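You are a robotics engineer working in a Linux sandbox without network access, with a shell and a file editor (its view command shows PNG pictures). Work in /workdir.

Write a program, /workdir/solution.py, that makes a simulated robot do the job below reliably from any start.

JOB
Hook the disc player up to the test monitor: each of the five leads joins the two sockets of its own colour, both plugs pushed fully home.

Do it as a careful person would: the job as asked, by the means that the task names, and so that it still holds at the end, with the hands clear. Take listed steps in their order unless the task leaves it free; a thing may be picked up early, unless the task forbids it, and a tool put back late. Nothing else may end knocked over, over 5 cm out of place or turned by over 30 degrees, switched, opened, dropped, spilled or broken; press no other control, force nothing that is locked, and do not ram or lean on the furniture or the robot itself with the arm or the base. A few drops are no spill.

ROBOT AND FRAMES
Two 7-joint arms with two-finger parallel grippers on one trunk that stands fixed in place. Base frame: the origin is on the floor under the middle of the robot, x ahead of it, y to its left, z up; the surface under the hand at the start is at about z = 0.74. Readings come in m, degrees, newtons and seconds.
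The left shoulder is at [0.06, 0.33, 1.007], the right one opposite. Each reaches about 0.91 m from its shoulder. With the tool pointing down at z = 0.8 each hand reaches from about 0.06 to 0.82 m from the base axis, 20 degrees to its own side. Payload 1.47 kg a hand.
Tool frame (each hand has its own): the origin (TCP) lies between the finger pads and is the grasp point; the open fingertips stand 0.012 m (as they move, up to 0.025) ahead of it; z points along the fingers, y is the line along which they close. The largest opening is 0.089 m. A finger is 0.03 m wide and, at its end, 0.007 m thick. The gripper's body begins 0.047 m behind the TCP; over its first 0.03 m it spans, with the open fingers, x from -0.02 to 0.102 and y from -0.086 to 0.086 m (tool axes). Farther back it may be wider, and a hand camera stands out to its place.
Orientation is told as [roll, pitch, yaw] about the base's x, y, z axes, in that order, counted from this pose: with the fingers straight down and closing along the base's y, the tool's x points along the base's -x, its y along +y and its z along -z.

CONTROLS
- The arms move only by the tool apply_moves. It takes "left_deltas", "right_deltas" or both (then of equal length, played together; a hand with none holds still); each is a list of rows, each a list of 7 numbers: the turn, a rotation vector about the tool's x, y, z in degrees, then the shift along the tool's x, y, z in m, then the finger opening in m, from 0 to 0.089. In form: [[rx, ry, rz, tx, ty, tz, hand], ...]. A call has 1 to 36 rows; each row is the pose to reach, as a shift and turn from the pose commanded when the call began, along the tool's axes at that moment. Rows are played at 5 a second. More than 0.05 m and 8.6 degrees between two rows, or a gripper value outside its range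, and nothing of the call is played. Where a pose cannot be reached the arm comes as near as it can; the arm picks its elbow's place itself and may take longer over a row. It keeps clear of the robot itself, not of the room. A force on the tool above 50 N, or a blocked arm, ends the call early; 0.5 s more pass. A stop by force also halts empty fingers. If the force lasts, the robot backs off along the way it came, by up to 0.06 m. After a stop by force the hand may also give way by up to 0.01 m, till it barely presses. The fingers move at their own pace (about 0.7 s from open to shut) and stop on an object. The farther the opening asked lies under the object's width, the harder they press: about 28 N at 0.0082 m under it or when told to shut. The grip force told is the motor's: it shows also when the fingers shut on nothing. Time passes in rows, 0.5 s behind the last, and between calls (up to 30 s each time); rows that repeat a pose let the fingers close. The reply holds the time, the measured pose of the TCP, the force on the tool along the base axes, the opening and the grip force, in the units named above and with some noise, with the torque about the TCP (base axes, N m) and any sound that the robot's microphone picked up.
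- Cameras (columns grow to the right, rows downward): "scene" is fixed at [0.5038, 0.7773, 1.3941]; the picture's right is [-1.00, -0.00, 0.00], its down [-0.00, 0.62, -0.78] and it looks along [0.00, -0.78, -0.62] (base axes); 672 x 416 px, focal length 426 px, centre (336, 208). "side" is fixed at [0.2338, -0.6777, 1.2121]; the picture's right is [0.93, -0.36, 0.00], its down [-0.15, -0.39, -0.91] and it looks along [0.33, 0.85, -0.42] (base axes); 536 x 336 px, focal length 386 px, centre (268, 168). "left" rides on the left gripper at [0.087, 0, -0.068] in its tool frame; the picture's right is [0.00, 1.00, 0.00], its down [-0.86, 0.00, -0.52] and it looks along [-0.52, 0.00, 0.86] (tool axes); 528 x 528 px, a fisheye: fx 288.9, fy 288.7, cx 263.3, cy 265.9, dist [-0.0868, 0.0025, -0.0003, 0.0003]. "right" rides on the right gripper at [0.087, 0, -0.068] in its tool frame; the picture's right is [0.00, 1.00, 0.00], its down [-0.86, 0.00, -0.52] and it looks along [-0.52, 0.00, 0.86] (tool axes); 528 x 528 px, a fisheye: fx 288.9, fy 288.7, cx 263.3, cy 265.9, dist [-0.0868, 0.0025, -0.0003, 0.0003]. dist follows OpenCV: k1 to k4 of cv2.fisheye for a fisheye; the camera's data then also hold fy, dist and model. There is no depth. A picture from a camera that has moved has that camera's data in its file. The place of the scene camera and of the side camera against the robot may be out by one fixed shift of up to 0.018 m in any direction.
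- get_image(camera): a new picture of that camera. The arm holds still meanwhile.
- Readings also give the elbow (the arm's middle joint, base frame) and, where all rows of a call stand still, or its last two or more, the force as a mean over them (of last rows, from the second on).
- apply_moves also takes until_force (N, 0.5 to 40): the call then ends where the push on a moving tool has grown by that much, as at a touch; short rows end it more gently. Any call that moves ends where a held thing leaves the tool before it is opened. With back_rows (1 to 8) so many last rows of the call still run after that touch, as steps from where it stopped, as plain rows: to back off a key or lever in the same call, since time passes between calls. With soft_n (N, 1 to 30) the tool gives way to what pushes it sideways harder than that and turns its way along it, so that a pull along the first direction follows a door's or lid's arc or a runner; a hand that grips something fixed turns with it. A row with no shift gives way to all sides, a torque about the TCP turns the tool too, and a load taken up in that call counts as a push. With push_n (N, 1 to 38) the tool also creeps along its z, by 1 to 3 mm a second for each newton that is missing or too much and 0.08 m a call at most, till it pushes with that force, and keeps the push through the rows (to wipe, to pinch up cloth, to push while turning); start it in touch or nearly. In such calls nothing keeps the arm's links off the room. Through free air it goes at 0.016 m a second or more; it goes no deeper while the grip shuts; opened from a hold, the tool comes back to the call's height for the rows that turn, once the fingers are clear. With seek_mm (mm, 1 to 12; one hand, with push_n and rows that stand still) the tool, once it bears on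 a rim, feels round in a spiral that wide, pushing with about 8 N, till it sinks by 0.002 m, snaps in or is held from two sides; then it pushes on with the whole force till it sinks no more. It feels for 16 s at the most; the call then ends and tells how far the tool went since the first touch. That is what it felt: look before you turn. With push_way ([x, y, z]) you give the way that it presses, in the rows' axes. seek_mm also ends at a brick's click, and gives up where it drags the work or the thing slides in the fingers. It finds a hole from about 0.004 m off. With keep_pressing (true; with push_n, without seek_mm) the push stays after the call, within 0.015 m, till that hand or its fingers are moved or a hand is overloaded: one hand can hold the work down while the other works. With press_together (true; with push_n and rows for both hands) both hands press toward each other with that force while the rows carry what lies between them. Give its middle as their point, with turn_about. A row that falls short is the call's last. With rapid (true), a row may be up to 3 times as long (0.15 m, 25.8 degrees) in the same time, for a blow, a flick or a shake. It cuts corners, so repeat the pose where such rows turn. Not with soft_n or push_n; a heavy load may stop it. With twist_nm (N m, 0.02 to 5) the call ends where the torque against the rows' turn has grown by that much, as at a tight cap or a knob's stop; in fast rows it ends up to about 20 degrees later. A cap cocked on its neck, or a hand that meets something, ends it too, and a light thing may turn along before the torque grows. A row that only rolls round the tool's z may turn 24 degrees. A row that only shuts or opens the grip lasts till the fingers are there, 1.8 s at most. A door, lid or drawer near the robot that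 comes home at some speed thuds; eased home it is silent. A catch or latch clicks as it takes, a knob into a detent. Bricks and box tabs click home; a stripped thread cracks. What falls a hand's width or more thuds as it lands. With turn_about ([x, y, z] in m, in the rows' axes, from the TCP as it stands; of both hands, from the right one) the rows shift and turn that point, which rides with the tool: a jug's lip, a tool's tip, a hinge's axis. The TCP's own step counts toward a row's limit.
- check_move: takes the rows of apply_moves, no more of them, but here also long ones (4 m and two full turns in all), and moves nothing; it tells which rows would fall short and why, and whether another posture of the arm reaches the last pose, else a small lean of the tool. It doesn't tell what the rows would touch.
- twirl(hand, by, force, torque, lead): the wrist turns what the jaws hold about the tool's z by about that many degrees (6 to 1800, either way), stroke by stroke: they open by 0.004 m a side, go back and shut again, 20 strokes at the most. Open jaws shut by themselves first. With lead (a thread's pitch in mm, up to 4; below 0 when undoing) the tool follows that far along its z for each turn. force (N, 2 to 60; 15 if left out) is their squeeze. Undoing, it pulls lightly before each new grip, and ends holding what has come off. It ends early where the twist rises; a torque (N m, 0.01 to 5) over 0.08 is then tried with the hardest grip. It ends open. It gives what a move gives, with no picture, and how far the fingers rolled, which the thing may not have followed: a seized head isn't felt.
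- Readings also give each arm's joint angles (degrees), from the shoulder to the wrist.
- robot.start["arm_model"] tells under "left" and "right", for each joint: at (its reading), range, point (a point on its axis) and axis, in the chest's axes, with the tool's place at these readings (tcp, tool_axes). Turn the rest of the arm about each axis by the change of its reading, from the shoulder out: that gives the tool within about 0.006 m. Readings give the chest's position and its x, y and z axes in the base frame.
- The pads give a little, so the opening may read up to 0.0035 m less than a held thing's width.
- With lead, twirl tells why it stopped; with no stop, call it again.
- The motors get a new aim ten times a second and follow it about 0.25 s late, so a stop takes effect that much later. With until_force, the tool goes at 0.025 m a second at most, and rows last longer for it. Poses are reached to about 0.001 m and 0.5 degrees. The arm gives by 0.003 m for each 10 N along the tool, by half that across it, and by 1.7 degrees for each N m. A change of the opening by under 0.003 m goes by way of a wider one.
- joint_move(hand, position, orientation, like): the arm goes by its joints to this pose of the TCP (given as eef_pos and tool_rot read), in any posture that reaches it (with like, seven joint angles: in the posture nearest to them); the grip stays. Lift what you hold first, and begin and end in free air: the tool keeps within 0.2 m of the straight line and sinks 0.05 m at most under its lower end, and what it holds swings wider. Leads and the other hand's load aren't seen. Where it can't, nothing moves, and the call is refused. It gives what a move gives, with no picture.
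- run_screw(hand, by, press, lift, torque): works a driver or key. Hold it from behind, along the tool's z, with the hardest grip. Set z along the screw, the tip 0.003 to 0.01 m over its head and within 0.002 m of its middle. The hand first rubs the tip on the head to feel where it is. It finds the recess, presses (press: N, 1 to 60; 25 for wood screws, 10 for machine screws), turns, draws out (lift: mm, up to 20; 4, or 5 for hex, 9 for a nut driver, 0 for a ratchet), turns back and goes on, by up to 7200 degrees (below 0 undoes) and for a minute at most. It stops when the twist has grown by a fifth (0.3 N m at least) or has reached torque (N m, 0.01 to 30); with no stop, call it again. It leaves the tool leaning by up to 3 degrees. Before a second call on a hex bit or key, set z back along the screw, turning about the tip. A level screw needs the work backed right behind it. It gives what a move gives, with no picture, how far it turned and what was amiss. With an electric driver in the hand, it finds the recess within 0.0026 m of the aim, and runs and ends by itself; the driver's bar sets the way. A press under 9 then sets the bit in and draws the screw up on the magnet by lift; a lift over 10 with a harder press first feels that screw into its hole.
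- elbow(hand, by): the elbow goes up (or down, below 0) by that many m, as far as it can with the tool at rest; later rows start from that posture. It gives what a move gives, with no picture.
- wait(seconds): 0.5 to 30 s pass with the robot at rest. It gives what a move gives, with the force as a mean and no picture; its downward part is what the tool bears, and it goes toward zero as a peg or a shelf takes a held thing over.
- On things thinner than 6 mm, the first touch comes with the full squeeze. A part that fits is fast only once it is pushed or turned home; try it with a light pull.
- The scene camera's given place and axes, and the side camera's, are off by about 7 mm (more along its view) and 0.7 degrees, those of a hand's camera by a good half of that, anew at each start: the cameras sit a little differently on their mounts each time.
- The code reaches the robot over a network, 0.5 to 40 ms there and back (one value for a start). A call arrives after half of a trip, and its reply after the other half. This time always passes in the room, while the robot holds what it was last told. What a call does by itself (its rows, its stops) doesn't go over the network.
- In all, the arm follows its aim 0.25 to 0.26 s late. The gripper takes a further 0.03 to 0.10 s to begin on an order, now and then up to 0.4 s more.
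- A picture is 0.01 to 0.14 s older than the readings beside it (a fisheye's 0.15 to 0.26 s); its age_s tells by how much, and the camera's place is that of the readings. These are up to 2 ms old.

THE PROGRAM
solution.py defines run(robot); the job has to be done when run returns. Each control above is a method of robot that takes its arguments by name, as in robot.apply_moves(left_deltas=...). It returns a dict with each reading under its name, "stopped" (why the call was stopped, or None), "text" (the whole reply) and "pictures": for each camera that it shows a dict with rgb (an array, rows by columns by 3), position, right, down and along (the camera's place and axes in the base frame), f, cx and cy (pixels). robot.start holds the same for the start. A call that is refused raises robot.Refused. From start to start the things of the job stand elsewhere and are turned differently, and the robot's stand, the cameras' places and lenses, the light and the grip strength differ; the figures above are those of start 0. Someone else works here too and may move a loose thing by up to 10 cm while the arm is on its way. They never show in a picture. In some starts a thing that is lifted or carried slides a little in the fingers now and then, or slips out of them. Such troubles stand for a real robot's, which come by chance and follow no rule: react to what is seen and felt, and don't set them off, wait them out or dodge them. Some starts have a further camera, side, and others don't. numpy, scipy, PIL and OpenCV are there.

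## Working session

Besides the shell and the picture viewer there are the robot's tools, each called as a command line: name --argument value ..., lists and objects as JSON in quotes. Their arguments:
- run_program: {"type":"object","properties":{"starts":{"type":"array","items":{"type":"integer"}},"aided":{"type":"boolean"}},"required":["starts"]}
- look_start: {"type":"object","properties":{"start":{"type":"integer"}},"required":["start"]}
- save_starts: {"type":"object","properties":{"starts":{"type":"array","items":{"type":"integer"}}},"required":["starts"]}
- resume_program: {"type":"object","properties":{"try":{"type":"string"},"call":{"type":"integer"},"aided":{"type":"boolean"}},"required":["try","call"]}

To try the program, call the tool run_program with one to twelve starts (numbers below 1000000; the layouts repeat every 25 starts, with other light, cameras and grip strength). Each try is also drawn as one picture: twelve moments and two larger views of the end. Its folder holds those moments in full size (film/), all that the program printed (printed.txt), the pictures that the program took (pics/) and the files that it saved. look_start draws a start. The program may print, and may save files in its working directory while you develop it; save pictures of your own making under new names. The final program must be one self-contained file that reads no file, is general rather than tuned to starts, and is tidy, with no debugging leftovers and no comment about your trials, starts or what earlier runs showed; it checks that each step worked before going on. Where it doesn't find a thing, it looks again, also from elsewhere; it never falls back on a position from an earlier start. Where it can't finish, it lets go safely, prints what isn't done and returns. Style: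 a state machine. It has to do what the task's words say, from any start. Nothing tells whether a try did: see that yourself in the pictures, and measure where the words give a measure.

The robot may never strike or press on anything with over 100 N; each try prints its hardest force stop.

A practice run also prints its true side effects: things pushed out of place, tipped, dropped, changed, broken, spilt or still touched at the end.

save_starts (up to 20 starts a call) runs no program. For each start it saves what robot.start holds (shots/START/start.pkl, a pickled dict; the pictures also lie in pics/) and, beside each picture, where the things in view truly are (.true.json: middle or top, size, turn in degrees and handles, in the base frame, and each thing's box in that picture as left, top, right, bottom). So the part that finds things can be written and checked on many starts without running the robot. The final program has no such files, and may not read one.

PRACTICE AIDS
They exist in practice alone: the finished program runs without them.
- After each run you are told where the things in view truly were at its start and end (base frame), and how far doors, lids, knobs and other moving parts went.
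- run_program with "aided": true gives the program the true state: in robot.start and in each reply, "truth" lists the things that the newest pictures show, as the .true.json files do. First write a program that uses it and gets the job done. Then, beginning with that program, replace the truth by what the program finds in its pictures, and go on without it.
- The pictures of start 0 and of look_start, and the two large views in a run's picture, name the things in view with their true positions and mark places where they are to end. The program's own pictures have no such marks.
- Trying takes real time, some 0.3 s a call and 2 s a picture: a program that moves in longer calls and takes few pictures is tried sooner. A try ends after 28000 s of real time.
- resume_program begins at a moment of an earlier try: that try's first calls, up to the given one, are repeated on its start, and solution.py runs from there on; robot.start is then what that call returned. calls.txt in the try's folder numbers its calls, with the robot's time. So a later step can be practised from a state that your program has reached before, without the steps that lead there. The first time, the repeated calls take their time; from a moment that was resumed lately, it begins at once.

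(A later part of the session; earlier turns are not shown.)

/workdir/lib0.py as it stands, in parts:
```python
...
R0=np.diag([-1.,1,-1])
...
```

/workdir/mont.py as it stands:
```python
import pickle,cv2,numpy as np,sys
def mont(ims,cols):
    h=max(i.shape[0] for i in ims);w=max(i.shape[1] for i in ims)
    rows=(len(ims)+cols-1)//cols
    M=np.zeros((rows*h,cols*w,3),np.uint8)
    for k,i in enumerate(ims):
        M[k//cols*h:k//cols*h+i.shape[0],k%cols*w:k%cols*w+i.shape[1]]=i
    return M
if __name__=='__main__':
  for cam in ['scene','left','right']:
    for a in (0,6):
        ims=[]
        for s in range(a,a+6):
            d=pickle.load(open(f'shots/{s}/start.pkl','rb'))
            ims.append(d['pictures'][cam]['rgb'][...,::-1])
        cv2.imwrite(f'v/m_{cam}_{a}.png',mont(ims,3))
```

run_program --starts '[0]'

```text
start 0: the program ran to its end; ended at 61 s after 55 calls; force stops 0; side effects: none; picture: runs/004_start0/film.png
truly, at the start (base frame, m): red phono lead middle [0.446, 0.116, 0.744]; red plug middle [0.428, 0.367, 0.746], turned 9.0 degrees; red plug middle [0.505, -0.126, 0.747], turned 112.0 degrees; white phono lead middle [0.433, -0.009, 0.743]; white plug middle [0.412, 0.237, 0.746], turned 16.0 degrees; white plug middle [0.485, -0.251, 0.746], turned 44.0 degrees; green phono lead middle [0.487, 0.061, 0.743]; green plug middle [0.551, 0.303, 0.746], turned 1.0 degrees; green plug middle [0.433, -0.185, 0.747], turned 75.0 degrees; orange phono lead middle [0.521, 0.031, 0.744]; orange plug middle [0.486, 0.274, 0.746], turned 8.0 degrees; orange plug middle [0.581, -0.209, 0.746], turned -180.0 degrees; blue phono lead middle [0.645, 0.139, 0.743]; blue plug middle [0.632, 0.39, 0.746], turned 14.0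 degrees; blue plug middle [0.662, -0.112, 0.746], turned 23.0 degrees; blue damper middle [0.503, 0.476, 0.753], turned -90.0 degrees
truly, at the end (base frame, m): red phono lead middle [0.446, 0.116, 0.744]; red plug middle [0.428, 0.367, 0.746], turned 9.0 degrees; red plug middle [0.505, -0.126, 0.747], turned 112.0 degrees; white phono lead middle [0.433, -0.009, 0.743]; white plug middle [0.412, 0.237, 0.746], turned 16.0 degrees; white plug middle [0.485, -0.251, 0.746], turned 44.0 degrees; green phono lead middle [0.487, 0.061, 0.743]; green plug middle [0.551, 0.303, 0.746], turned 1.0 degrees; green plug middle [0.433, -0.185, 0.747], turned 75.0 degrees; orange phono lead middle [0.521, 0.031, 0.744]; orange plug middle [0.486, 0.274, 0.746], turned 8.0 degrees; orange plug middle [0.581, -0.209, 0.746], turned -180.0 degrees; blue phono lead middle [0.645, 0.139, 0.743]; blue plug middle [0.632, 0.39, 0.746], turned 14.0 degrees; blue plug middle [0.662, -0.112, 0.746], turned 23.0 degrees; blue damper middle [0.503, 0.476, 0.753], turned -90.0 degrees
-0.7, 1.1] [0.01, -0.01, 0.02] 0.0249 0.0 [82.4, -27.4, -78.3, 164.8, -54.4, 33.7, -125.2]
PIC 18 left w0.025 real 1.5
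GO {'left': [0.32, 0.25, 0.775], 'right': [0.32, -0.25, 0.775]} {} real 1.4 stopped None []
   48.0 left [0.3203, 0.25, 0.7751] [-0.2, 0.0, 0.1] [0.6, -0.4, -0.4] [-0.01, -0.01, -0.01] 0.0116 0.0 [168.6, 14.4, -146.4, 168.3, 19.4, 25.0, -176.2]
   48.0 right [0.3199, -0.2492, 0.7751] [0.0, 0.0, 0.0] [-0.4, 0.6, -0.8] [0.01, -0.01, 0.0] 0.0117 0.1 [78.9, -30.5, -74.1, 164.9, -53.8, 37.3, -125.5]
GO {'left': [0.32, 0.25, 0.745]} {'until_force': 3} real 2.1 stopped stopped in row 7 (left hand): the force on the tool changed by as much as was asked; the commanded pose now lies on the row's line, as far along as the tool got []
   50.0 left [0.3206, 0.2499, 0.7653] [-0.2, 0.0, 0.1] [-0.2, 0.2, -0.4] [0.0, -0.05, 0.0] 0.0116 0.1 [167.0, 11.3, -145.0, 168.4, 18.0, 21.8, -175.2]
GO {'right': [0.32, -0.25, 0.745]} {'until_force': 3} real 2.7 stopped stopped in row 7 (right hand): the force on the tool changed by as much as was asked; the commanded pose now lies on the row's line, as far along as the tool got []
   52.7 right [0.32, -0.2493, 0.7653] [0.0, 0.0, 0.0] [0.6, 0.7, 0.3] [-0.01, -0.02, 0.0] 0.0117 0.0 [82.2, -27.3, -78.0, 164.9, -54.3, 33.6, -125.2]
PIC 19 left w0.012 real 1.9
GO {'left': [0.32, 0.25, 0.775], 'right': [0.32, -0.25, 0.775]} {} real 1.8 stopped None []
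   55.0 left [0.3199, 0.2498, 0.7746] [-0.2, 0.1, 0.1] [0.1, 0.2, -0.1] [-0.02, -0.05, 0.01] 0.0 22.5 [168.0, 14.3, -145.6, 168.3, 19.8, 24.8, -176.4]
   55.0 right [0.3197, -0.2495, 0.7756] [0.0, 0.0, 0.0] [-0.9, -0.4, -0.3] [0.0, 0.02, 0.02] 0.0 22.9 [78.6, -30.6, -73.8, 165.0, -53.6, 37.3, -125.6]
GO {'left': [0.32, 0.25, 0.745]} {'until_force': 3} real 2.5 stopped stopped in row 7 (left hand): the force on the tool changed by as much as was asked; the commanded pose now lies on the row's line, as far along as the tool got []
   57.0 left [0.3203, 0.2495, 0.7643] [-0.2, 0.0, 0.1] [0.3, 0.4, 0.5] [0.01, 0.0, 0.01] 0.0 22.6 [166.4, 11.1, -144.2, 168.4, 18.3, 21.5, -175.3]
GO {'right': [0.32, -0.25, 0.745]} {'until_force': 3} real 2.8 stopped stopped in row 8 (right hand): the force on the tool changed by as much as was asked; the commanded pose now lies on the row's line, as far along as the tool got []
   59.8 right [0.3198, -0.2494, 0.7644] [0.0, 0.0, 0.0] [-0.5, 0.4, 0.2] [0.0, -0.01, -0.03] 0.0 23.2 [82.2, -26.9, -78.1, 165.0, -54.2, 33.1, -125.3]
PIC 20 left w0 real 1.8
```

```bash
cd /workdir; grep -v PIC runs/004_start0/printed.txt | grep -v "^GO" | cut -c1-170; python3 - <<'E'
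import cv2,pickle,glob
from mont import mont
d='runs/004_start0/'
fs=sorted(glob.glob(d+'p0*.pkl'))
ims=[pickle.load(open(f,'rb'))['pictures'][f[:-4].split('_')[-1]]['rgb'][...,::-1] for f in fs[:16]]
cv2.imwrite('v/a.png',cv2.resize(mont(ims[0::2]+ims[1::2],4),None,fx=.75,fy=.75,interpolation=cv2.INTER_AREA))
E
```

```text
   2.2 left [0.5013, 0.2198, 0.9807] [0.0, -0.1, 0.1] [0.2, -0.4, 0.2] [0.03, 0.01, -0.01] 0.089 0.1 [99.0, -20.0, -77.2, 117.6, -21.1, 68.4, -149.2]
   2.2 right [0.5009, -0.1018, 0.9817] [0.0, 0.0, 0.0] [0.5, -0.7, 0.0] [0.03, -0.01, 0.03] 0.0887 0.2 [54.6, 5.1, -28.3, 109.1, 2.6, 66.4, -154.7]
   4.3 left [0.58, 0.2013, 0.8698] [0.0, -0.1, 0.1] [0.6, -0.3, -0.1] [0.01, 0.0, 0.02] 0.089 0.0 [140.6, -34.3, -117.9, 108.0, -35.3, 59.6, -142.3]
   4.3 right [0.5795, -0.0791, 0.8687] [0.0, 0.0, 0.1] [0.1, 0.0, 0.0] [0.02, 0.01, 0.01] 0.0887 0.1 [48.2, 28.5, -26.5, 98.5, 14.8, 56.5, -163.8]
   5.9 left [0.6105, 0.2002, 0.8094] [0.0, 0.0, 0.1] [-0.1, -0.2, 0.4] [0.0, 0.0, 0.01] 0.089 0.0 [148.9, -43.5, -126.6, 102.2, -41.6, 56.3, -140.5]
   5.9 right [0.6104, -0.0801, 0.8078] [0.0, 0.0, 0.1] [0.2, 0.5, -0.3] [0.04, 0.02, 0.03] 0.0887 0.0 [43.4, 38.6, -23.4, 92.9, 18.3, 52.3, -166.7]
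   8.1 left [0.6006, 0.2501, 0.8312] [0.0, -0.3, 39.8] [0.2, 0.0, 0.2] [-0.02, 0.03, 0.01] 0.089 0.0 [144.7, -34.5, -130.0, 107.5, -33.0, 53.4, -109.9]
   8.1 right [0.6001, -0.1295, 0.8291] [0.1, 0.2, -40.0] [-0.6, 0.4, 0.1] [-0.02, -0.01, -0.02] 0.0887 0.0 [48.9, 33.9, -33.6, 100.2, 23.0, 52.9, -134.4]
   10.3 left [0.6002, 0.3004, 0.8603] [-0.2, -0.1, 80.0] [-0.7, 0.5, -1.2] [0.02, 0.01, -0.02] 0.089 0.1 [143.3, -27.2, -135.2, 108.3, -23.7, 53.9, -80.8]
   10.3 right [0.5995, -0.1786, 0.8597] [0.0, -0.1, -80.0] [-0.4, 0.5, 0.2] [0.04, -0.01, 0.01] 0.0887 0.0 [52.7, 30.9, -43.2, 103.0, 25.0, 56.1, -100.7]
   13.8 left [0.5799, 0.2296, 0.8406] [0.0, -24.8, 0.2] [-1.0, -0.2, 0.2] [-0.01, -0.02, 0.03] 0.089 0.0 [139.3, -19.5, -130.6, 131.1, -58.8, 19.2, -122.4]
   13.8 right [0.58, -0.1099, 0.8396] [-0.2, -24.9, 0.2] [0.8, -0.4, -0.2] [-0.02, 0.02, 0.01] 0.0887 0.0 [60.0, 21.3, -35.3, 126.9, 1.1, 13.4, -152.1]
   15.8 left [0.5606, 0.2394, 0.8497] [20.0, -15.0, 10.0] [-0.8, -0.3, -0.4] [0.01, 0.0, 0.0] 0.089 0.1 [153.3, -23.0, -130.6, 118.6, -52.8, 57.2, -112.8]
   15.8 right [0.5594, -0.1208, 0.8496] [-19.8, -15.0, -9.8] [0.9, -0.5, 0.9] [0.01, -0.02, 0.02] 0.0887 0.0 [71.2, 31.1, -45.3, 109.2, -4.0, 49.7, -134.8]
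   19.2 left [0.4791, 0.3194, 0.9001] [-0.1, 0.0, 90.0] [0.3, 1.0, 0.1] [0.03, 0.02, -0.01] 0.089 0.0 [134.2, 6.8, -133.5, 133.9, 6.4, 50.9, -93.6]
   19.2 right [0.481, -0.2007, 0.8999] [0.1, 0.1, -89.9] [0.1, -0.1, 0.5] [0.01, -0.02, -0.01] 0.0887 0.1 [80.5, -1.7, -63.2, 129.6, -1.9, 51.1, -71.6]
   22.3 left [0.3212, 0.249, 0.85] [0.4, 0.1, -0.1] [0.2, 0.2, 0.0] [0.03, 0.01, -0.02] 0.089 0.0 [175.4, 31.2, -155.5, 164.3, 16.9, 46.1, -175.4]
   22.3 right [0.3209, -0.2485, 0.8499] [0.0, 0.0, 0.1] [0.7, 0.0, -0.1] [-0.06, -0.03, -0.01] 0.0887 0.1 [70.1, -47.4, -56.4, 161.7, -45.7, 59.1, -127.7]
   24.1 left [0.3194, 0.2507, 0.7738] [-0.1, 0.0, 0.1] [0.1, 0.8, 0.1] [0.05, -0.02, 0.0] 0.089 0.0 [171.3, 13.8, -149.7, 168.6, 17.4, 24.3, -174.9]
   24.1 right [0.3213, -0.2484, 0.7758] [-0.1, 0.1, 0.0] [0.6, -0.8, -0.6] [0.03, -0.01, 0.0] 0.0887 0.0 [80.1, -31.2, -74.9, 164.4, -54.2, 38.2, -124.9]
   27.4 left [0.3202, 0.2507, 0.7524] [-0.1, 0.0, 0.1] [1.1, -0.4, 0.0] [0.01, -0.02, 0.06] 0.089 0.2 [163.5, 7.2, -142.4, 168.7, 15.0, 17.7, -173.3]
   31.5 right [0.3211, -0.2494, 0.7523] [-0.1, 0.1, 0.0] [-0.8, -0.5, 0.0] [0.02, -0.04, -0.02] 0.0887 0.1 [89.0, -23.8, -85.5, 164.4, -55.4, 29.4, -124.4]
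   34.0 left [0.3191, 0.2485, 0.7745] [-0.1, 0.0, 0.1] [-0.2, -0.4, -1.0] [0.01, 0.02, 0.01] 0.0397 0.1 [170.0, 14.2, -147.6, 168.5, 18.7, 24.7, -175.4]
   34.0 right [0.3207, -0.2483, 0.7743] [-0.1, 0.1, 0.0] [0.2, -1.1, 0.7] [0.01, -0.01, -0.01] 0.0396 0.1 [79.9, -30.4, -74.8, 164.7, -53.9, 37.3, -125.1]
   36.1 left [0.3195, 0.2486, 0.7642] [-0.1, 0.0, 0.1] [-0.7, 0.3, 1.1] [0.01, 0.03, 0.0] 0.0397 0.1 [168.3, 10.9, -146.2, 168.6, 17.2, 21.4, -174.3]
   38.8 right [0.3198, -0.2482, 0.7641] [-0.1, 0.0, 0.0] [0.7, -0.4, 1.1] [-0.02, -0.03, 0.0] 0.0396 0.0 [82.9, -27.2, -78.7, 164.9, -54.6, 33.5, -124.8]
   41.1 left [0.3195, 0.25, 0.775] [-0.2, 0.0, 0.1] [0.0, 0.7, -0.7] [0.01, 0.02, 0.0] 0.0248 0.1 [169.3, 14.4, -147.0, 168.5, 19.2, 24.9, -176.0]
   41.1 right [0.3208, -0.2501, 0.7747] [0.0, 0.0, 0.0] [0.4, -0.2, 0.2] [-0.01, -0.02, 0.03] 0.0249 0.0 [79.3, -30.5, -74.6, 164.8, -54.0, 37.3, -125.5]
   43.0 left [0.3193, 0.25, 0.7652] [-0.1, 0.0, 0.1] [0.7, 0.3, 1.6] [0.0, -0.01, -0.03] 0.0248 0.0 [167.8, 11.4, -145.8, 168.7, 17.9, 21.7, -175.0]
   45.7 right [0.321, -0.2496, 0.7652] [0.0, 0.0, 0.0] [0.3, -0.7, 1.1] [0.01, -0.01, 0.02] 0.0249 0.0 [82.4, -27.4, -78.3, 164.8, -54.4, 33.7, -125.2]
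   48.0 left [0.3203, 0.25, 0.7751] [-0.2, 0.0, 0.1] [0.6, -0.4, -0.4] [-0.01, -0.01, -0.01] 0.0116 0.0 [168.6, 14.4, -146.4, 168.3, 19.4, 25.0, -176.2]
   48.0 right [0.3199, -0.2492, 0.7751] [0.0, 0.0, 0.0] [-0.4, 0.6, -0.8] [0.01, -0.01, 0.0] 0.0117 0.1 [78.9, -30.5, -74.1, 164.9, -53.8, 37.3, -125.5]
   50.0 left [0.3206, 0.2499, 0.7653] [-0.2, 0.0, 0.1] [-0.2, 0.2, -0.4] [0.0, -0.05, 0.0] 0.0116 0.1 [167.0, 11.3, -145.0, 168.4, 18.0, 21.8, -175.2]
   52.7 right [0.32, -0.2493, 0.7653] [0.0, 0.0, 0.0] [0.6, 0.7, 0.3] [-0.01, -0.02, 0.0] 0.0117 0.0 [82.2, -27.3, -78.0, 164.9, -54.3, 33.6, -125.2]
   55.0 left [0.3199, 0.2498, 0.7746] [-0.2, 0.1, 0.1] [0.1, 0.2, -0.1] [-0.02, -0.05, 0.01] 0.0 22.5 [168.0, 14.3, -145.6, 168.3, 19.8, 24.8, -176.4]
   55.0 right [0.3197, -0.2495, 0.7756] [0.0, 0.0, 0.0] [-0.9, -0.4, -0.3] [0.0, 0.02, 0.02] 0.0 22.9 [78.6, -30.6, -73.8, 165.0, -53.6, 37.3, -125.6]
   57.0 left [0.3203, 0.2495, 0.7643] [-0.2, 0.0, 0.1] [0.3, 0.4, 0.5] [0.01, 0.0, 0.01] 0.0 22.6 [166.4, 11.1, -144.2, 168.4, 18.3, 21.5, -175.3]
   59.8 right [0.3198, -0.2494, 0.7644] [0.0, 0.0, 0.0] [-0.5, 0.4, 0.2] [0.0, -0.01, -0.03] 0.0 23.2 [82.2, -26.9, -78.1, 165.0, -54.2, 33.1, -125.3]
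```

View /workdir/v/a.png

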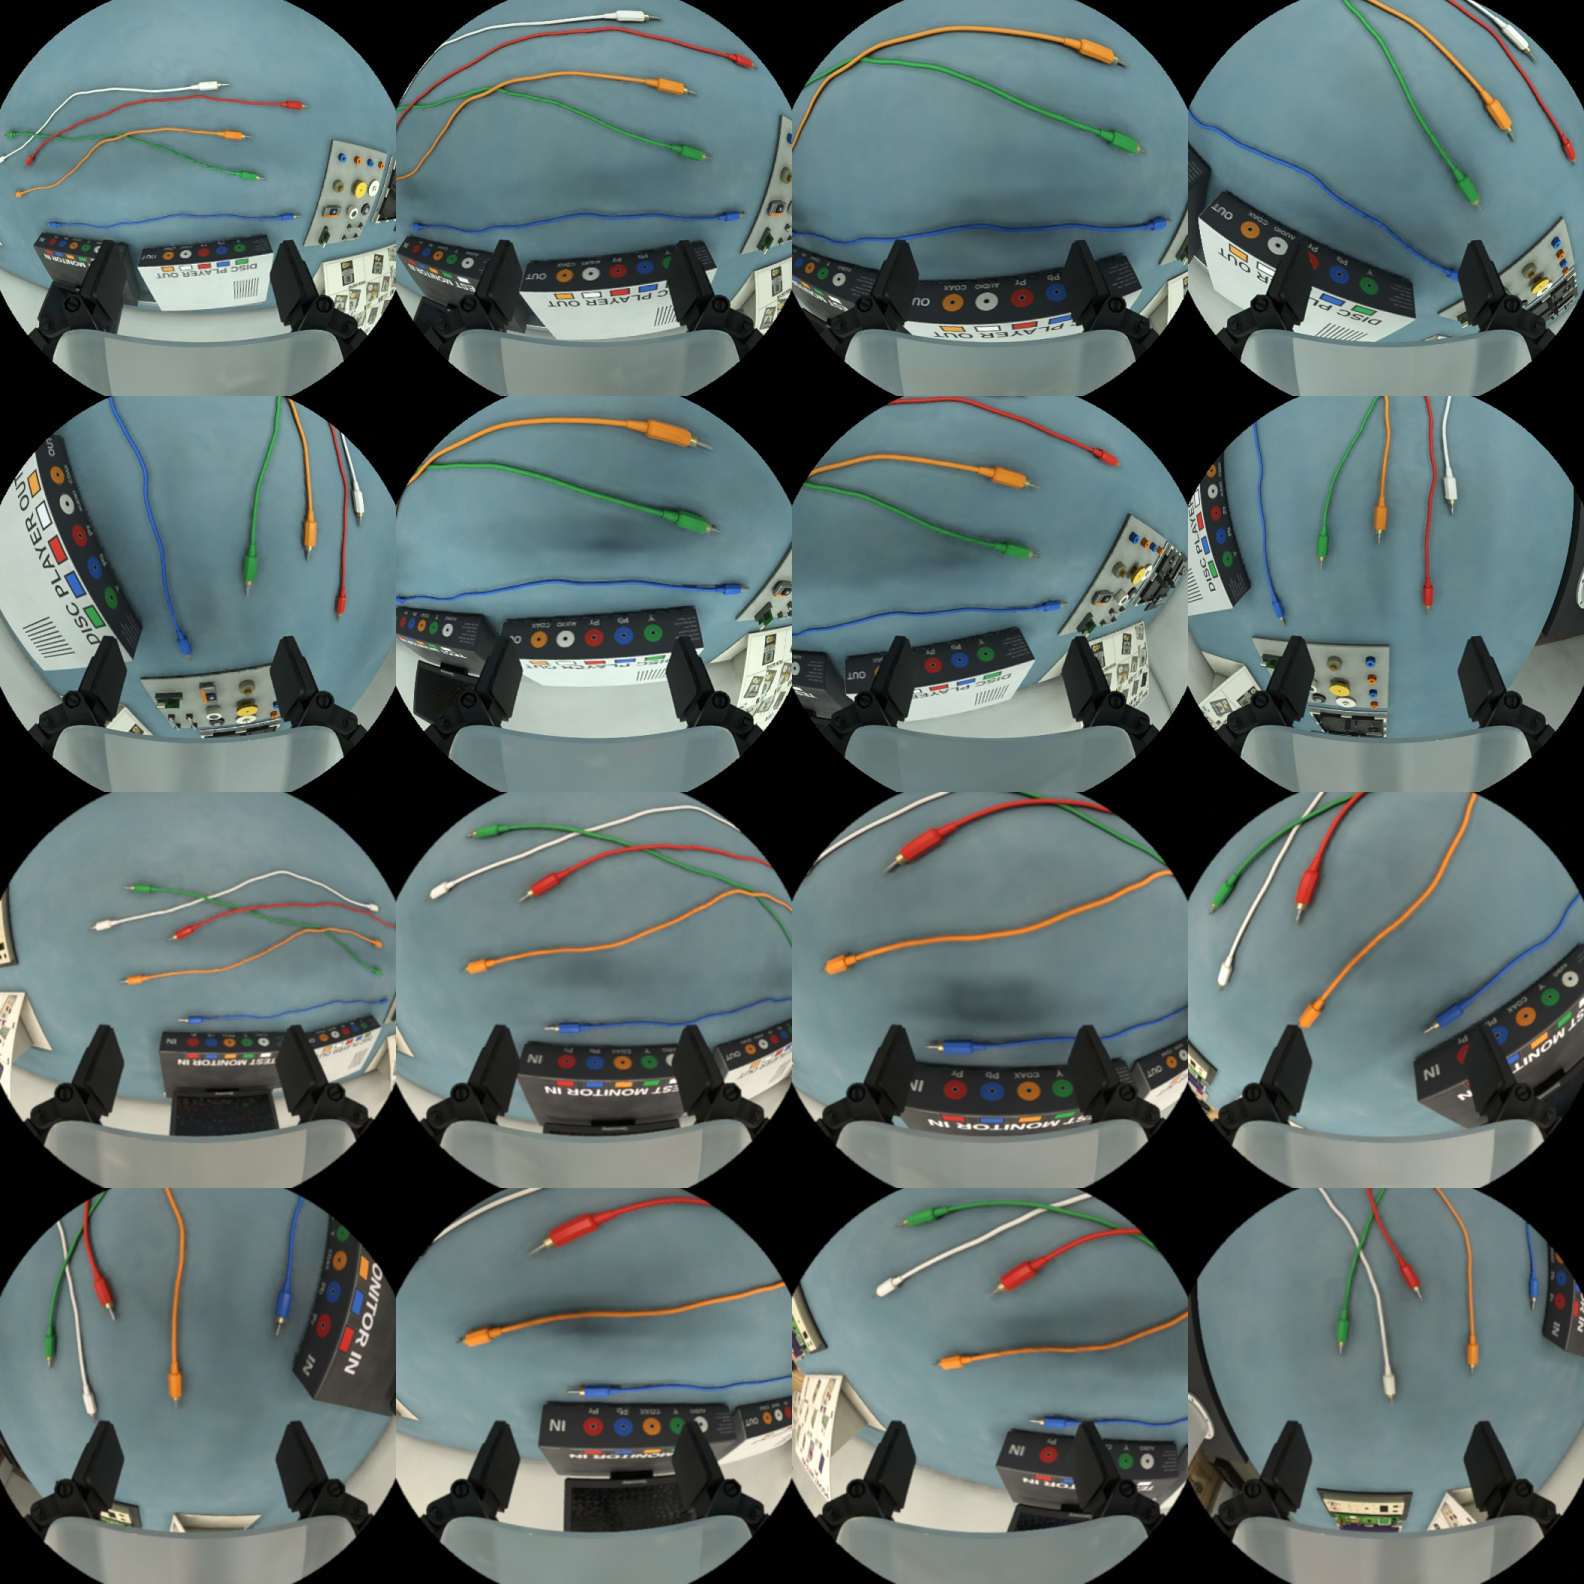

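```bash
cd /workdir; cat > cam.py <<'E'
import numpy as np, cv2, pickle, glob
from scipy.spatial.transform import Rotation as Rot
class View:
    def __init__(s,p):
        s.rgb=p['rgb']; s.pos0=np.array(p['position'],float)
        M=np.array([p['right'],p['down'],p['along']],float).T
        u,_,vt=np.linalg.svd(M); s.R0=u@vt
        s.fx=p['f']; s.fy=p.get('fy',p['f']); s.cx=p['cx']; s.cy=p['cy']; s.k=np.array(p['dist']) if 'dist' in p else None
        s.set(np.zeros(6))
    def set(s,o):
        s.pos=s.pos0+s.R0@o[:3]; s.R=s.R0@Rot.from_rotvec(o[3:6]).as_matrix(); return s
    def proj(s,P):
        q=(np.asarray(P)-s.pos)@s.R
        if s.k is None: return np.stack([s.fx*q[...,0]/q[...,2]+s.cx,s.fy*q[...,1]/q[...,2]+s.cy],-1)
        r=np.hypot(q[...,0],q[...,1])+1e-12; t=np.arctan2(r,q[...,2]); t2=t*t; k=s.k
        d=t*(1+t2*(k[0]+t2*(k[1]+t2*(k[2]+t2*k[3]))))/r
        return np.stack([s.fx*d*q[...,0]+s.cx,s.fy*d*q[...,1]+s.cy],-1)
    def ray(s,uv):
        uv=np.asarray(uv,float); x=(uv[...,0]-s.cx)/s.fx; y=(uv[...,1]-s.cy)/s.fy
        if s.k is None: q=np.stack([x,y,np.ones_like(x)],-1); q/=np.linalg.norm(q,axis=-1,keepdims=True); return q@s.R.T
        d=np.hypot(x,y)+1e-12; t=d.copy(); k=s.k
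        for _ in range(12):
            t2=t*t; t=d/(1+t2*(k[0]+t2*(k[1]+t2*(k[2]+t2*k[3]))))
        return np.stack([x/d*np.sin(t),y/d*np.sin(t),np.cos(t)],-1)@s.R.T
    def hit(s,uv,z):
        r=s.ray(uv); return s.pos+r*((z-s.pos[2])/r[...,2])[...,None]
    def rect(s,o,a,b,na,nb,res):
        i,j=np.meshgrid(np.arange(na)-(na-1)/2,np.arange(nb)-(nb-1)/2)
        P=np.asarray(o)+i[...,None]*res*np.asarray(a)+j[...,None]*res*np.asarray(b)
        uv=s.proj(P).astype(np.float32)
        return cv2.remap(s.rgb,uv[...,0],uv[...,1],cv2.INTER_CUBIC)
def load(f):
    r=pickle.load(open(f,'rb')); v=View(list(r['pictures'].values())[0]); v.rep=r; return v
E
python3 - <<'E'
from cam import *
from mont import mont
fs=sorted(glob.glob('runs/004_start0/p0*.pkl'))
V=[load(f) for f in fs[:16]]
print(V[0].rep.keys())
for h,o,yaw in(('left',[0.705,0.21,0.77],-8),('right',[0.695,-0.05,0.77],-2)):
    pass
L=V[0::2];Rr=V[1::2]
# rough triangulation from hand-picked pixels (orange socket)
def tri(vs,uvs):
    A=0;b=0
    for v,uv in zip(vs,uvs):
        r=v.ray(np.array(uv)/.75); M=np.eye(3)-np.outer(r,r); A=A+M; b=b+M@v.pos
    return np.linalg.solve(A,b)
print(tri([L[1],L[2],L[3],L[4]],[(565-396,275),(952-792,302),(1249-1188,229),(55,472-396)]))
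print(tri([L[1],L[3],L[4]],[(673-396,262),(1368-1188,287),(110,596-396)]))
print(tri([Rr[1],Rr[2],Rr[4]],[(566-396,1061-792),(954-792,1089-792),(323,1324-1188)]))
print(tri([Rr[1],Rr[2],Rr[3]],[(652-396,1061-792),(1062-792,1087-792),(1550-1188,999-792)]))
for v in V[:4]:
    p,R=v.rep['tool']['left' if v in L else 'right']; print(R.T@(v.pos-p),(R.T@v.R).round(4).tolist())
E
```

```text
dict_keys(['stopped', 'text', 'taken', 'pictures', 'tag', 'tool'])
[0.70134085 0.16537644 0.77180911]
[0.6794752  0.29426395 0.77527409]
[ 0.6964988  -0.10994368  0.7674434 ]
[ 0.70414925 -0.00502084  0.76522127]
[ 0.08588228 -0.0003499  -0.06795   ] [[-0.0012, -0.8572, -0.5149], [1.0, -0.0014, 0.0], [-0.0008, -0.5149, 0.8572]]
[ 0.0856  0.0004 -0.0684] [[-0.0002, -0.8568, -0.5156], [1.0, -0.0004, 0.0002], [-0.0003, -0.5156, 0.8568]]
[ 0.08578228 -0.00015008 -0.06774982] [[-0.0013, -0.857, -0.5153], [1.0, -0.0014, -0.0002], [-0.0005, -0.5153, 0.857]]
[ 0.08619917  0.00055045 -0.0685    ] [[-0.0021, -0.8568, -0.5157], [1.0, -0.002, -0.0007], [-0.0004, -0.5157, 0.8568]]
```

```bash
cd /workdir; python3 - <<'E'
from cam import *
from mont import mont
fs=sorted(glob.glob('runs/004_start0/p0*.pkl'))
V=[load(f) for f in fs[:16]]
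print(V[0].rep['text'],V[0].rep['taken'])
L=V[0::2];Rr=V[1::2]
ims=[]
for k in range(8):
  for vs,o,yaw in((L,[0.690,0.23,0.773],9),(Rr,[0.700,-0.04,0.767],-3)):
    a=np.array([-np.sin(np.radians(yaw)),np.cos(np.radians(yaw)),0])
    ims.append(vs[k].rect(o,-a,[0,0,-1],900,220,0.0003)[...,::-1])
cv2.imwrite('v/a.png',mont(ims,2))
E
```

```text
taken 
```

View /workdir/v/a.png

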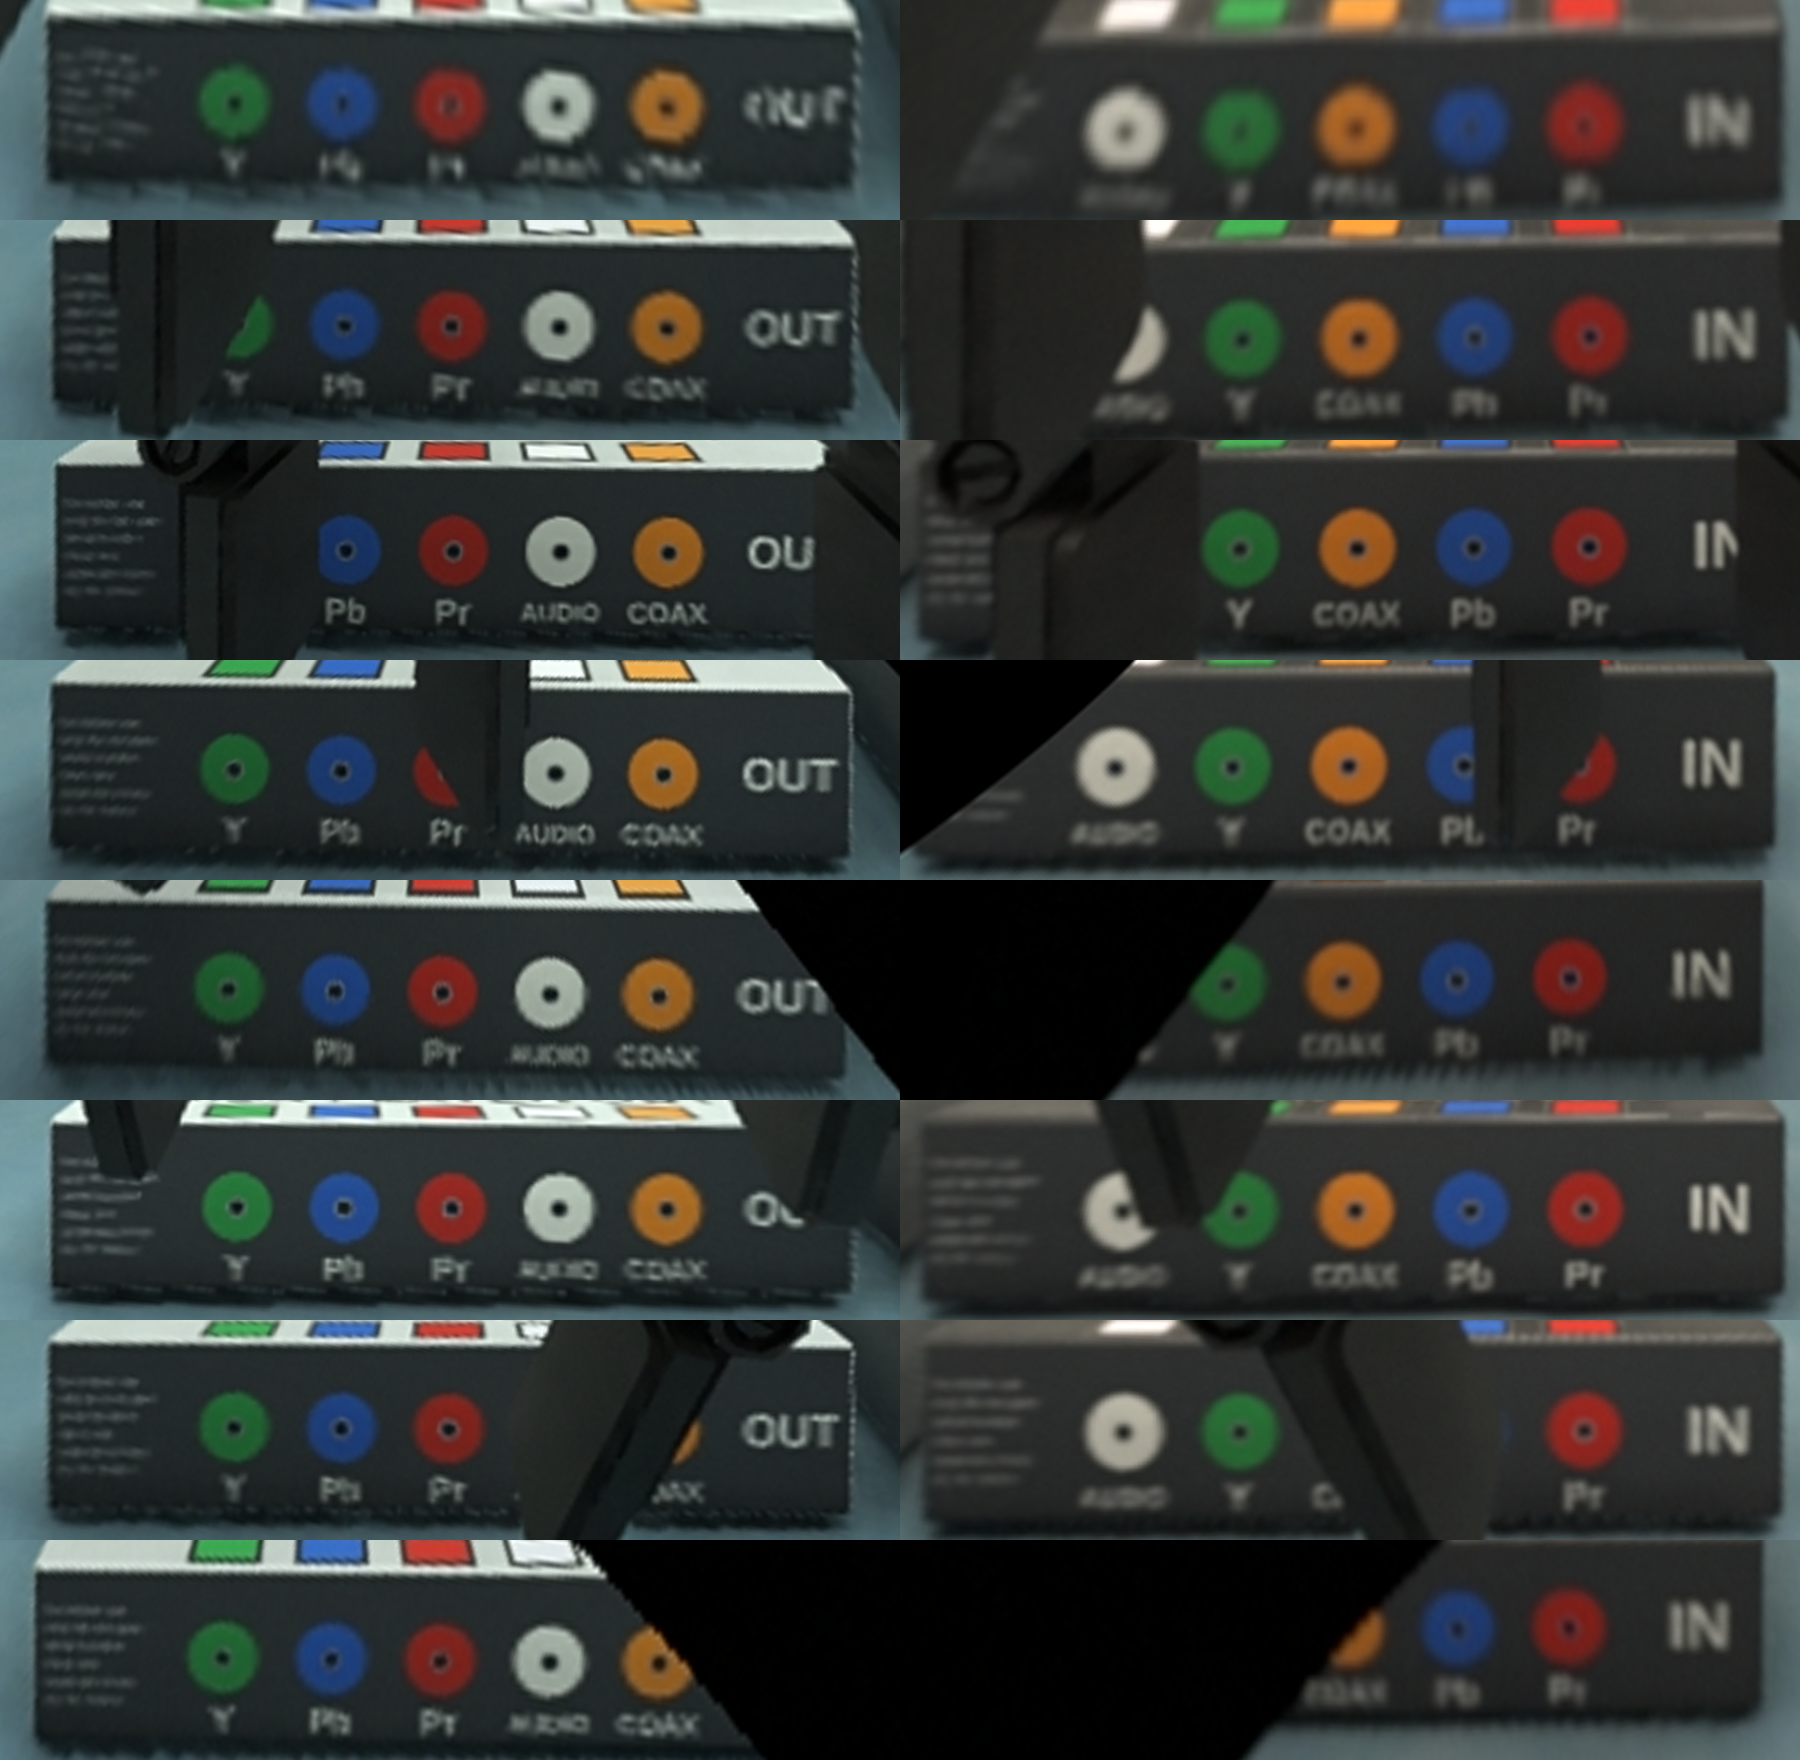

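```bash
cd /workdir; cat > ba0.py <<'E'
from cam import *
from scipy.optimize import least_squares
from scipy import ndimage as ndi
UP=np.array([0,0,1.])
def disc(v,c,a,rad=0.011,win=0.009):
    res=0.00025; n=int((rad+win+0.004)/res)*2+1
    im=v.rect(c,a,UP,n,n,res).astype(np.float32); g=im.max(2)
    R=rad/res; m=int(R+12); yy,xx=np.mgrid[-m:m+1,-m:m+1]; rr=np.hypot(xx,yy)
    T=((rr<R)&(rr>R*0.25)).astype(np.float32); W=(rr<R+11).astype(np.float32)
    T=(T-(T*W).sum()/W.sum())*W
    s=cv2.matchTemplate(g,T,cv2.TM_CCORR); _,_,_,l=cv2.minMaxLoc(s); q=np.array(l,float)+m
    ang=np.linspace(0,2*np.pi,72,endpoint=False); D=np.stack([np.cos(ang),np.sin(ang)],1)
    for it in range(2):
        rs=np.arange(R-12,R+12,0.5)
        pts=q+D[:,None]*rs[None,:,None]
        pr=ndi.map_coordinates(g,[pts[...,1],pts[...,0]],order=1)
        hi=np.median(pr[:,:6]); lo=np.median(pr[:,-8:])
        if hi-lo<25: return None
        e=rs[0]+np.clip((pr-lo)/(hi-lo)*2-0.5,0,1).sum(1)*0.5
        E=q+D*e[:,None]
        f=least_squares(lambda x:np.hypot(*(E-x[:2]).T)-x[2],[*q,R],loss='soft_l1',f_scale=1.0)
        q=f.x[:2]
    if np.mean(abs(f.fun)<3)<0.93: return None
    P=c+(q[0]-(n-1)/2)*res*a+(q[1]-(n-1)/2)*res*UP
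    return v.proj(P),f.x[2]*res,f.fun.std()*res
if __name__=='__main__':
  fs=sorted(glob.glob('runs/004_start0/p0*.pkl'))
  V=[load(f) for f in fs[:16]]
  for vs,o,yaw,sp in((V[0::2],[0.690,0.23,0.773],9,0.0325),(V[1::2],[0.700,-0.04,0.767],-3,0.035)):
    a=np.array([-np.sin(np.radians(yaw)),np.cos(np.radians(yaw)),0])
    P=np.array(o)+np.arange(-2,3)[:,None]*sp*a; off=np.zeros(6)
    for it in range(3):
        obs=[]
        for k,v in enumerate(vs):
            v.set(off)
            for i in range(5):
                d=disc(v,P[i],a)
                if d is not None: obs.append((k,i,*d))
        def f(x):
            for v in vs: v.set(x[:6])
            return np.concatenate([vs[k].proj(x[6+3*i:9+3*i])-uv for k,i,uv,_,_ in obs]+[x[:3]/0.004*0.15,x[3:6]/0.007*0.15])
        r=least_squares(f,np.r_[off,P.ravel()],x_scale=0.001); off=r.x[:6];P=r.x[6:].reshape(5,3)
        a=P[-1]-P[0];a[2]=0;a/=np.linalg.norm(a)
    cov=np.linalg.inv(r.jac.T@r.jac)*0.15**2
    print(len(obs),'rms',r.fun[:-6].std(),'off mm',off[:3]*1e3,'deg',np.degrees(off[3:]))
    print('sd',(np.sqrt(np.diag(cov))[:9]*1e3).round(2))
    print(P.round(4),np.linalg.norm(np.diff(P,axis=0),axis=1),np.degrees(np.arctan2(-a[0],a[1])))
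    print('rad',np.round([o[3]*1e3 for o in obs],2))
    for k in range(8): print(k,[r.fun[2*j:2*j+2].round(2).tolist() for j,o in enumerate(obs) if o[0]==k])
E
python3 ba0.py
```

```text
33 rms 0.1889182915332671 off mm [ 0.63192115 -0.90196137 -3.32997867] deg [ 0.16661964 -0.23203868 -0.08120269]
sd [0.19 0.24 0.19 0.66 0.46 0.55 0.29 0.25 0.29]
[[0.7011 0.1645 0.7722]
 [0.6962 0.197  0.7721]
 [0.6913 0.2295 0.7723]
 [0.6866 0.2621 0.7721]
 [0.6816 0.2946 0.7722]] [0.03285297 0.03291174 0.03286713 0.03288247] 8.500560849743131
rad [10.65 10.65 10.63 10.66 10.64 10.55 10.58 10.49 10.58 10.57 10.63 10.52
 10.57 10.56 10.6  10.58 10.58 10.59 10.46 10.55 10.55 10.57 10.59 10.52
 10.61 10.57 10.49 10.6  10.59 10.6  10.56 10.64 10.62]
0 [[0.28, 0.18], [0.19, 0.23], [0.17, 0.3], [0.12, 0.24], [0.01, 0.21]]
1 [[-0.28, -0.44], [-0.31, -0.45], [-0.28, -0.32], [-0.42, -0.32]]
2 [[-0.16, -0.05], [-0.23, -0.04], [-0.18, 0.03]]
3 [[-0.03, 0.31], [0.16, 0.36], [0.02, 0.21], [-0.01, 0.09]]
4 [[-0.01, -0.09], [0.04, -0.1], [0.13, 0.02], [0.07, -0.05], [0.09, -0.13]]
5 [[0.21, 0.03], [0.18, -0.01], [0.25, 0.09], [0.26, 0.06], [0.22, -0.02]]
6 [[0.06, -0.03], [-0.03, -0.09], [-0.08, -0.07]]
7 [[-0.19, -0.02], [-0.18, -0.0], [-0.15, -0.05], [-0.12, -0.08]]
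27 rms 0.16934373145283502 off mm [-1.38687989  3.22378163  3.91215415] deg [-0.42849185 -0.05263148 -0.07862284]
sd [0.18 0.26 0.19 0.67 0.5  0.66 0.28 0.19 0.29]
[[ 0.6935 -0.1117  0.7731]
 [ 0.6944 -0.0788  0.7734]
 [ 0.6955 -0.046   0.7734]
 [ 0.6969 -0.0129  0.7733]
 [ 0.6991  0.0207  0.7726]] [0.03292022 0.03284563 0.03311396 0.03365928] -2.426824379019503
rad [10.78 10.74 10.83 10.81 10.98 10.75 10.72 10.75 10.72 10.67 10.67 10.73
 10.74 10.78 10.75 10.91 10.72 10.71 10.8  10.67 10.7  10.73 10.72 10.77
 10.96 10.83 10.77]
0 [[-0.08, -0.15], [-0.14, -0.08], [-0.18, -0.19], [-0.1, 0.03], [0.01, 0.04]]
1 [[0.24, 0.32], [0.13, 0.25], [0.09, 0.28], [0.14, 0.17]]
2 [[-0.29, -0.06], [-0.27, 0.02], [-0.33, 0.02], [-0.07, -0.12]]
3 [[0.04, -0.09], [0.09, -0.18], [0.13, -0.07]]
4 [[-0.02, 0.18], [-0.04, 0.1], [0.02, 0.03]]
5 [[0.35, -0.16], [0.38, -0.16], [0.4, -0.11]]
6 [[-0.06, 0.04], [-0.25, 0.05], [-0.18, -0.07]]
7 [[-0.1, -0.1], [-0.05, -0.06]]
```

```bash
cd /workdir; python3 - <<'E'
from cam import *
from mont import mont
fs=sorted(glob.glob('runs/004_start0/p0*.pkl'))
V=[load(f) for f in fs[:16]]
oL=np.r_[np.array([0.63,-0.90,-3.33])*1e-3,np.radians([0.167,-0.232,-0.081])]
oR=np.r_[np.array([-1.39,3.22,3.91])*1e-3,np.radians([-0.428,-0.053,-0.079])]
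for v in V[0::2]: v.set(oL)
for v in V[1::2]: v.set(oR)
ims=[]
for k,c,d in((2,(0.486,0.274),(0.002,0.026)),(4,(0.486,0.274),(0.002,0.026)),(10,(0.486,0.274),(0.002,0.026)),(8,(0.551,0.303),(0.004,0.025)),(5,(0.662,-0.112),(0.001,-0.026)),(11,(0.505,-0.126),(0.012,-0.023)),(9,(0.581,-0.209),(0.004,-0.025)),(15,(0.485,-0.251),(0.003,-0.025))):
    a=np.array([*d,0.]);a/=np.linalg.norm(a)
    im=V[k].rect([*c,0.7465],a,np.cross([0,0,-1],a),801,301,0.0001)[...,::-1].copy()
    for x in range(0,801,50): cv2.line(im,(x,0),(x,20 if x!=400 else 60),(0,0,0),1)
    for y in range(0,301,50): cv2.line(im,(0,y),(20,y),(0,0,0),1)
    ims.append(im)
cv2.imwrite('v/a.png',mont(ims,2))
E
```

```text
(no output)
```

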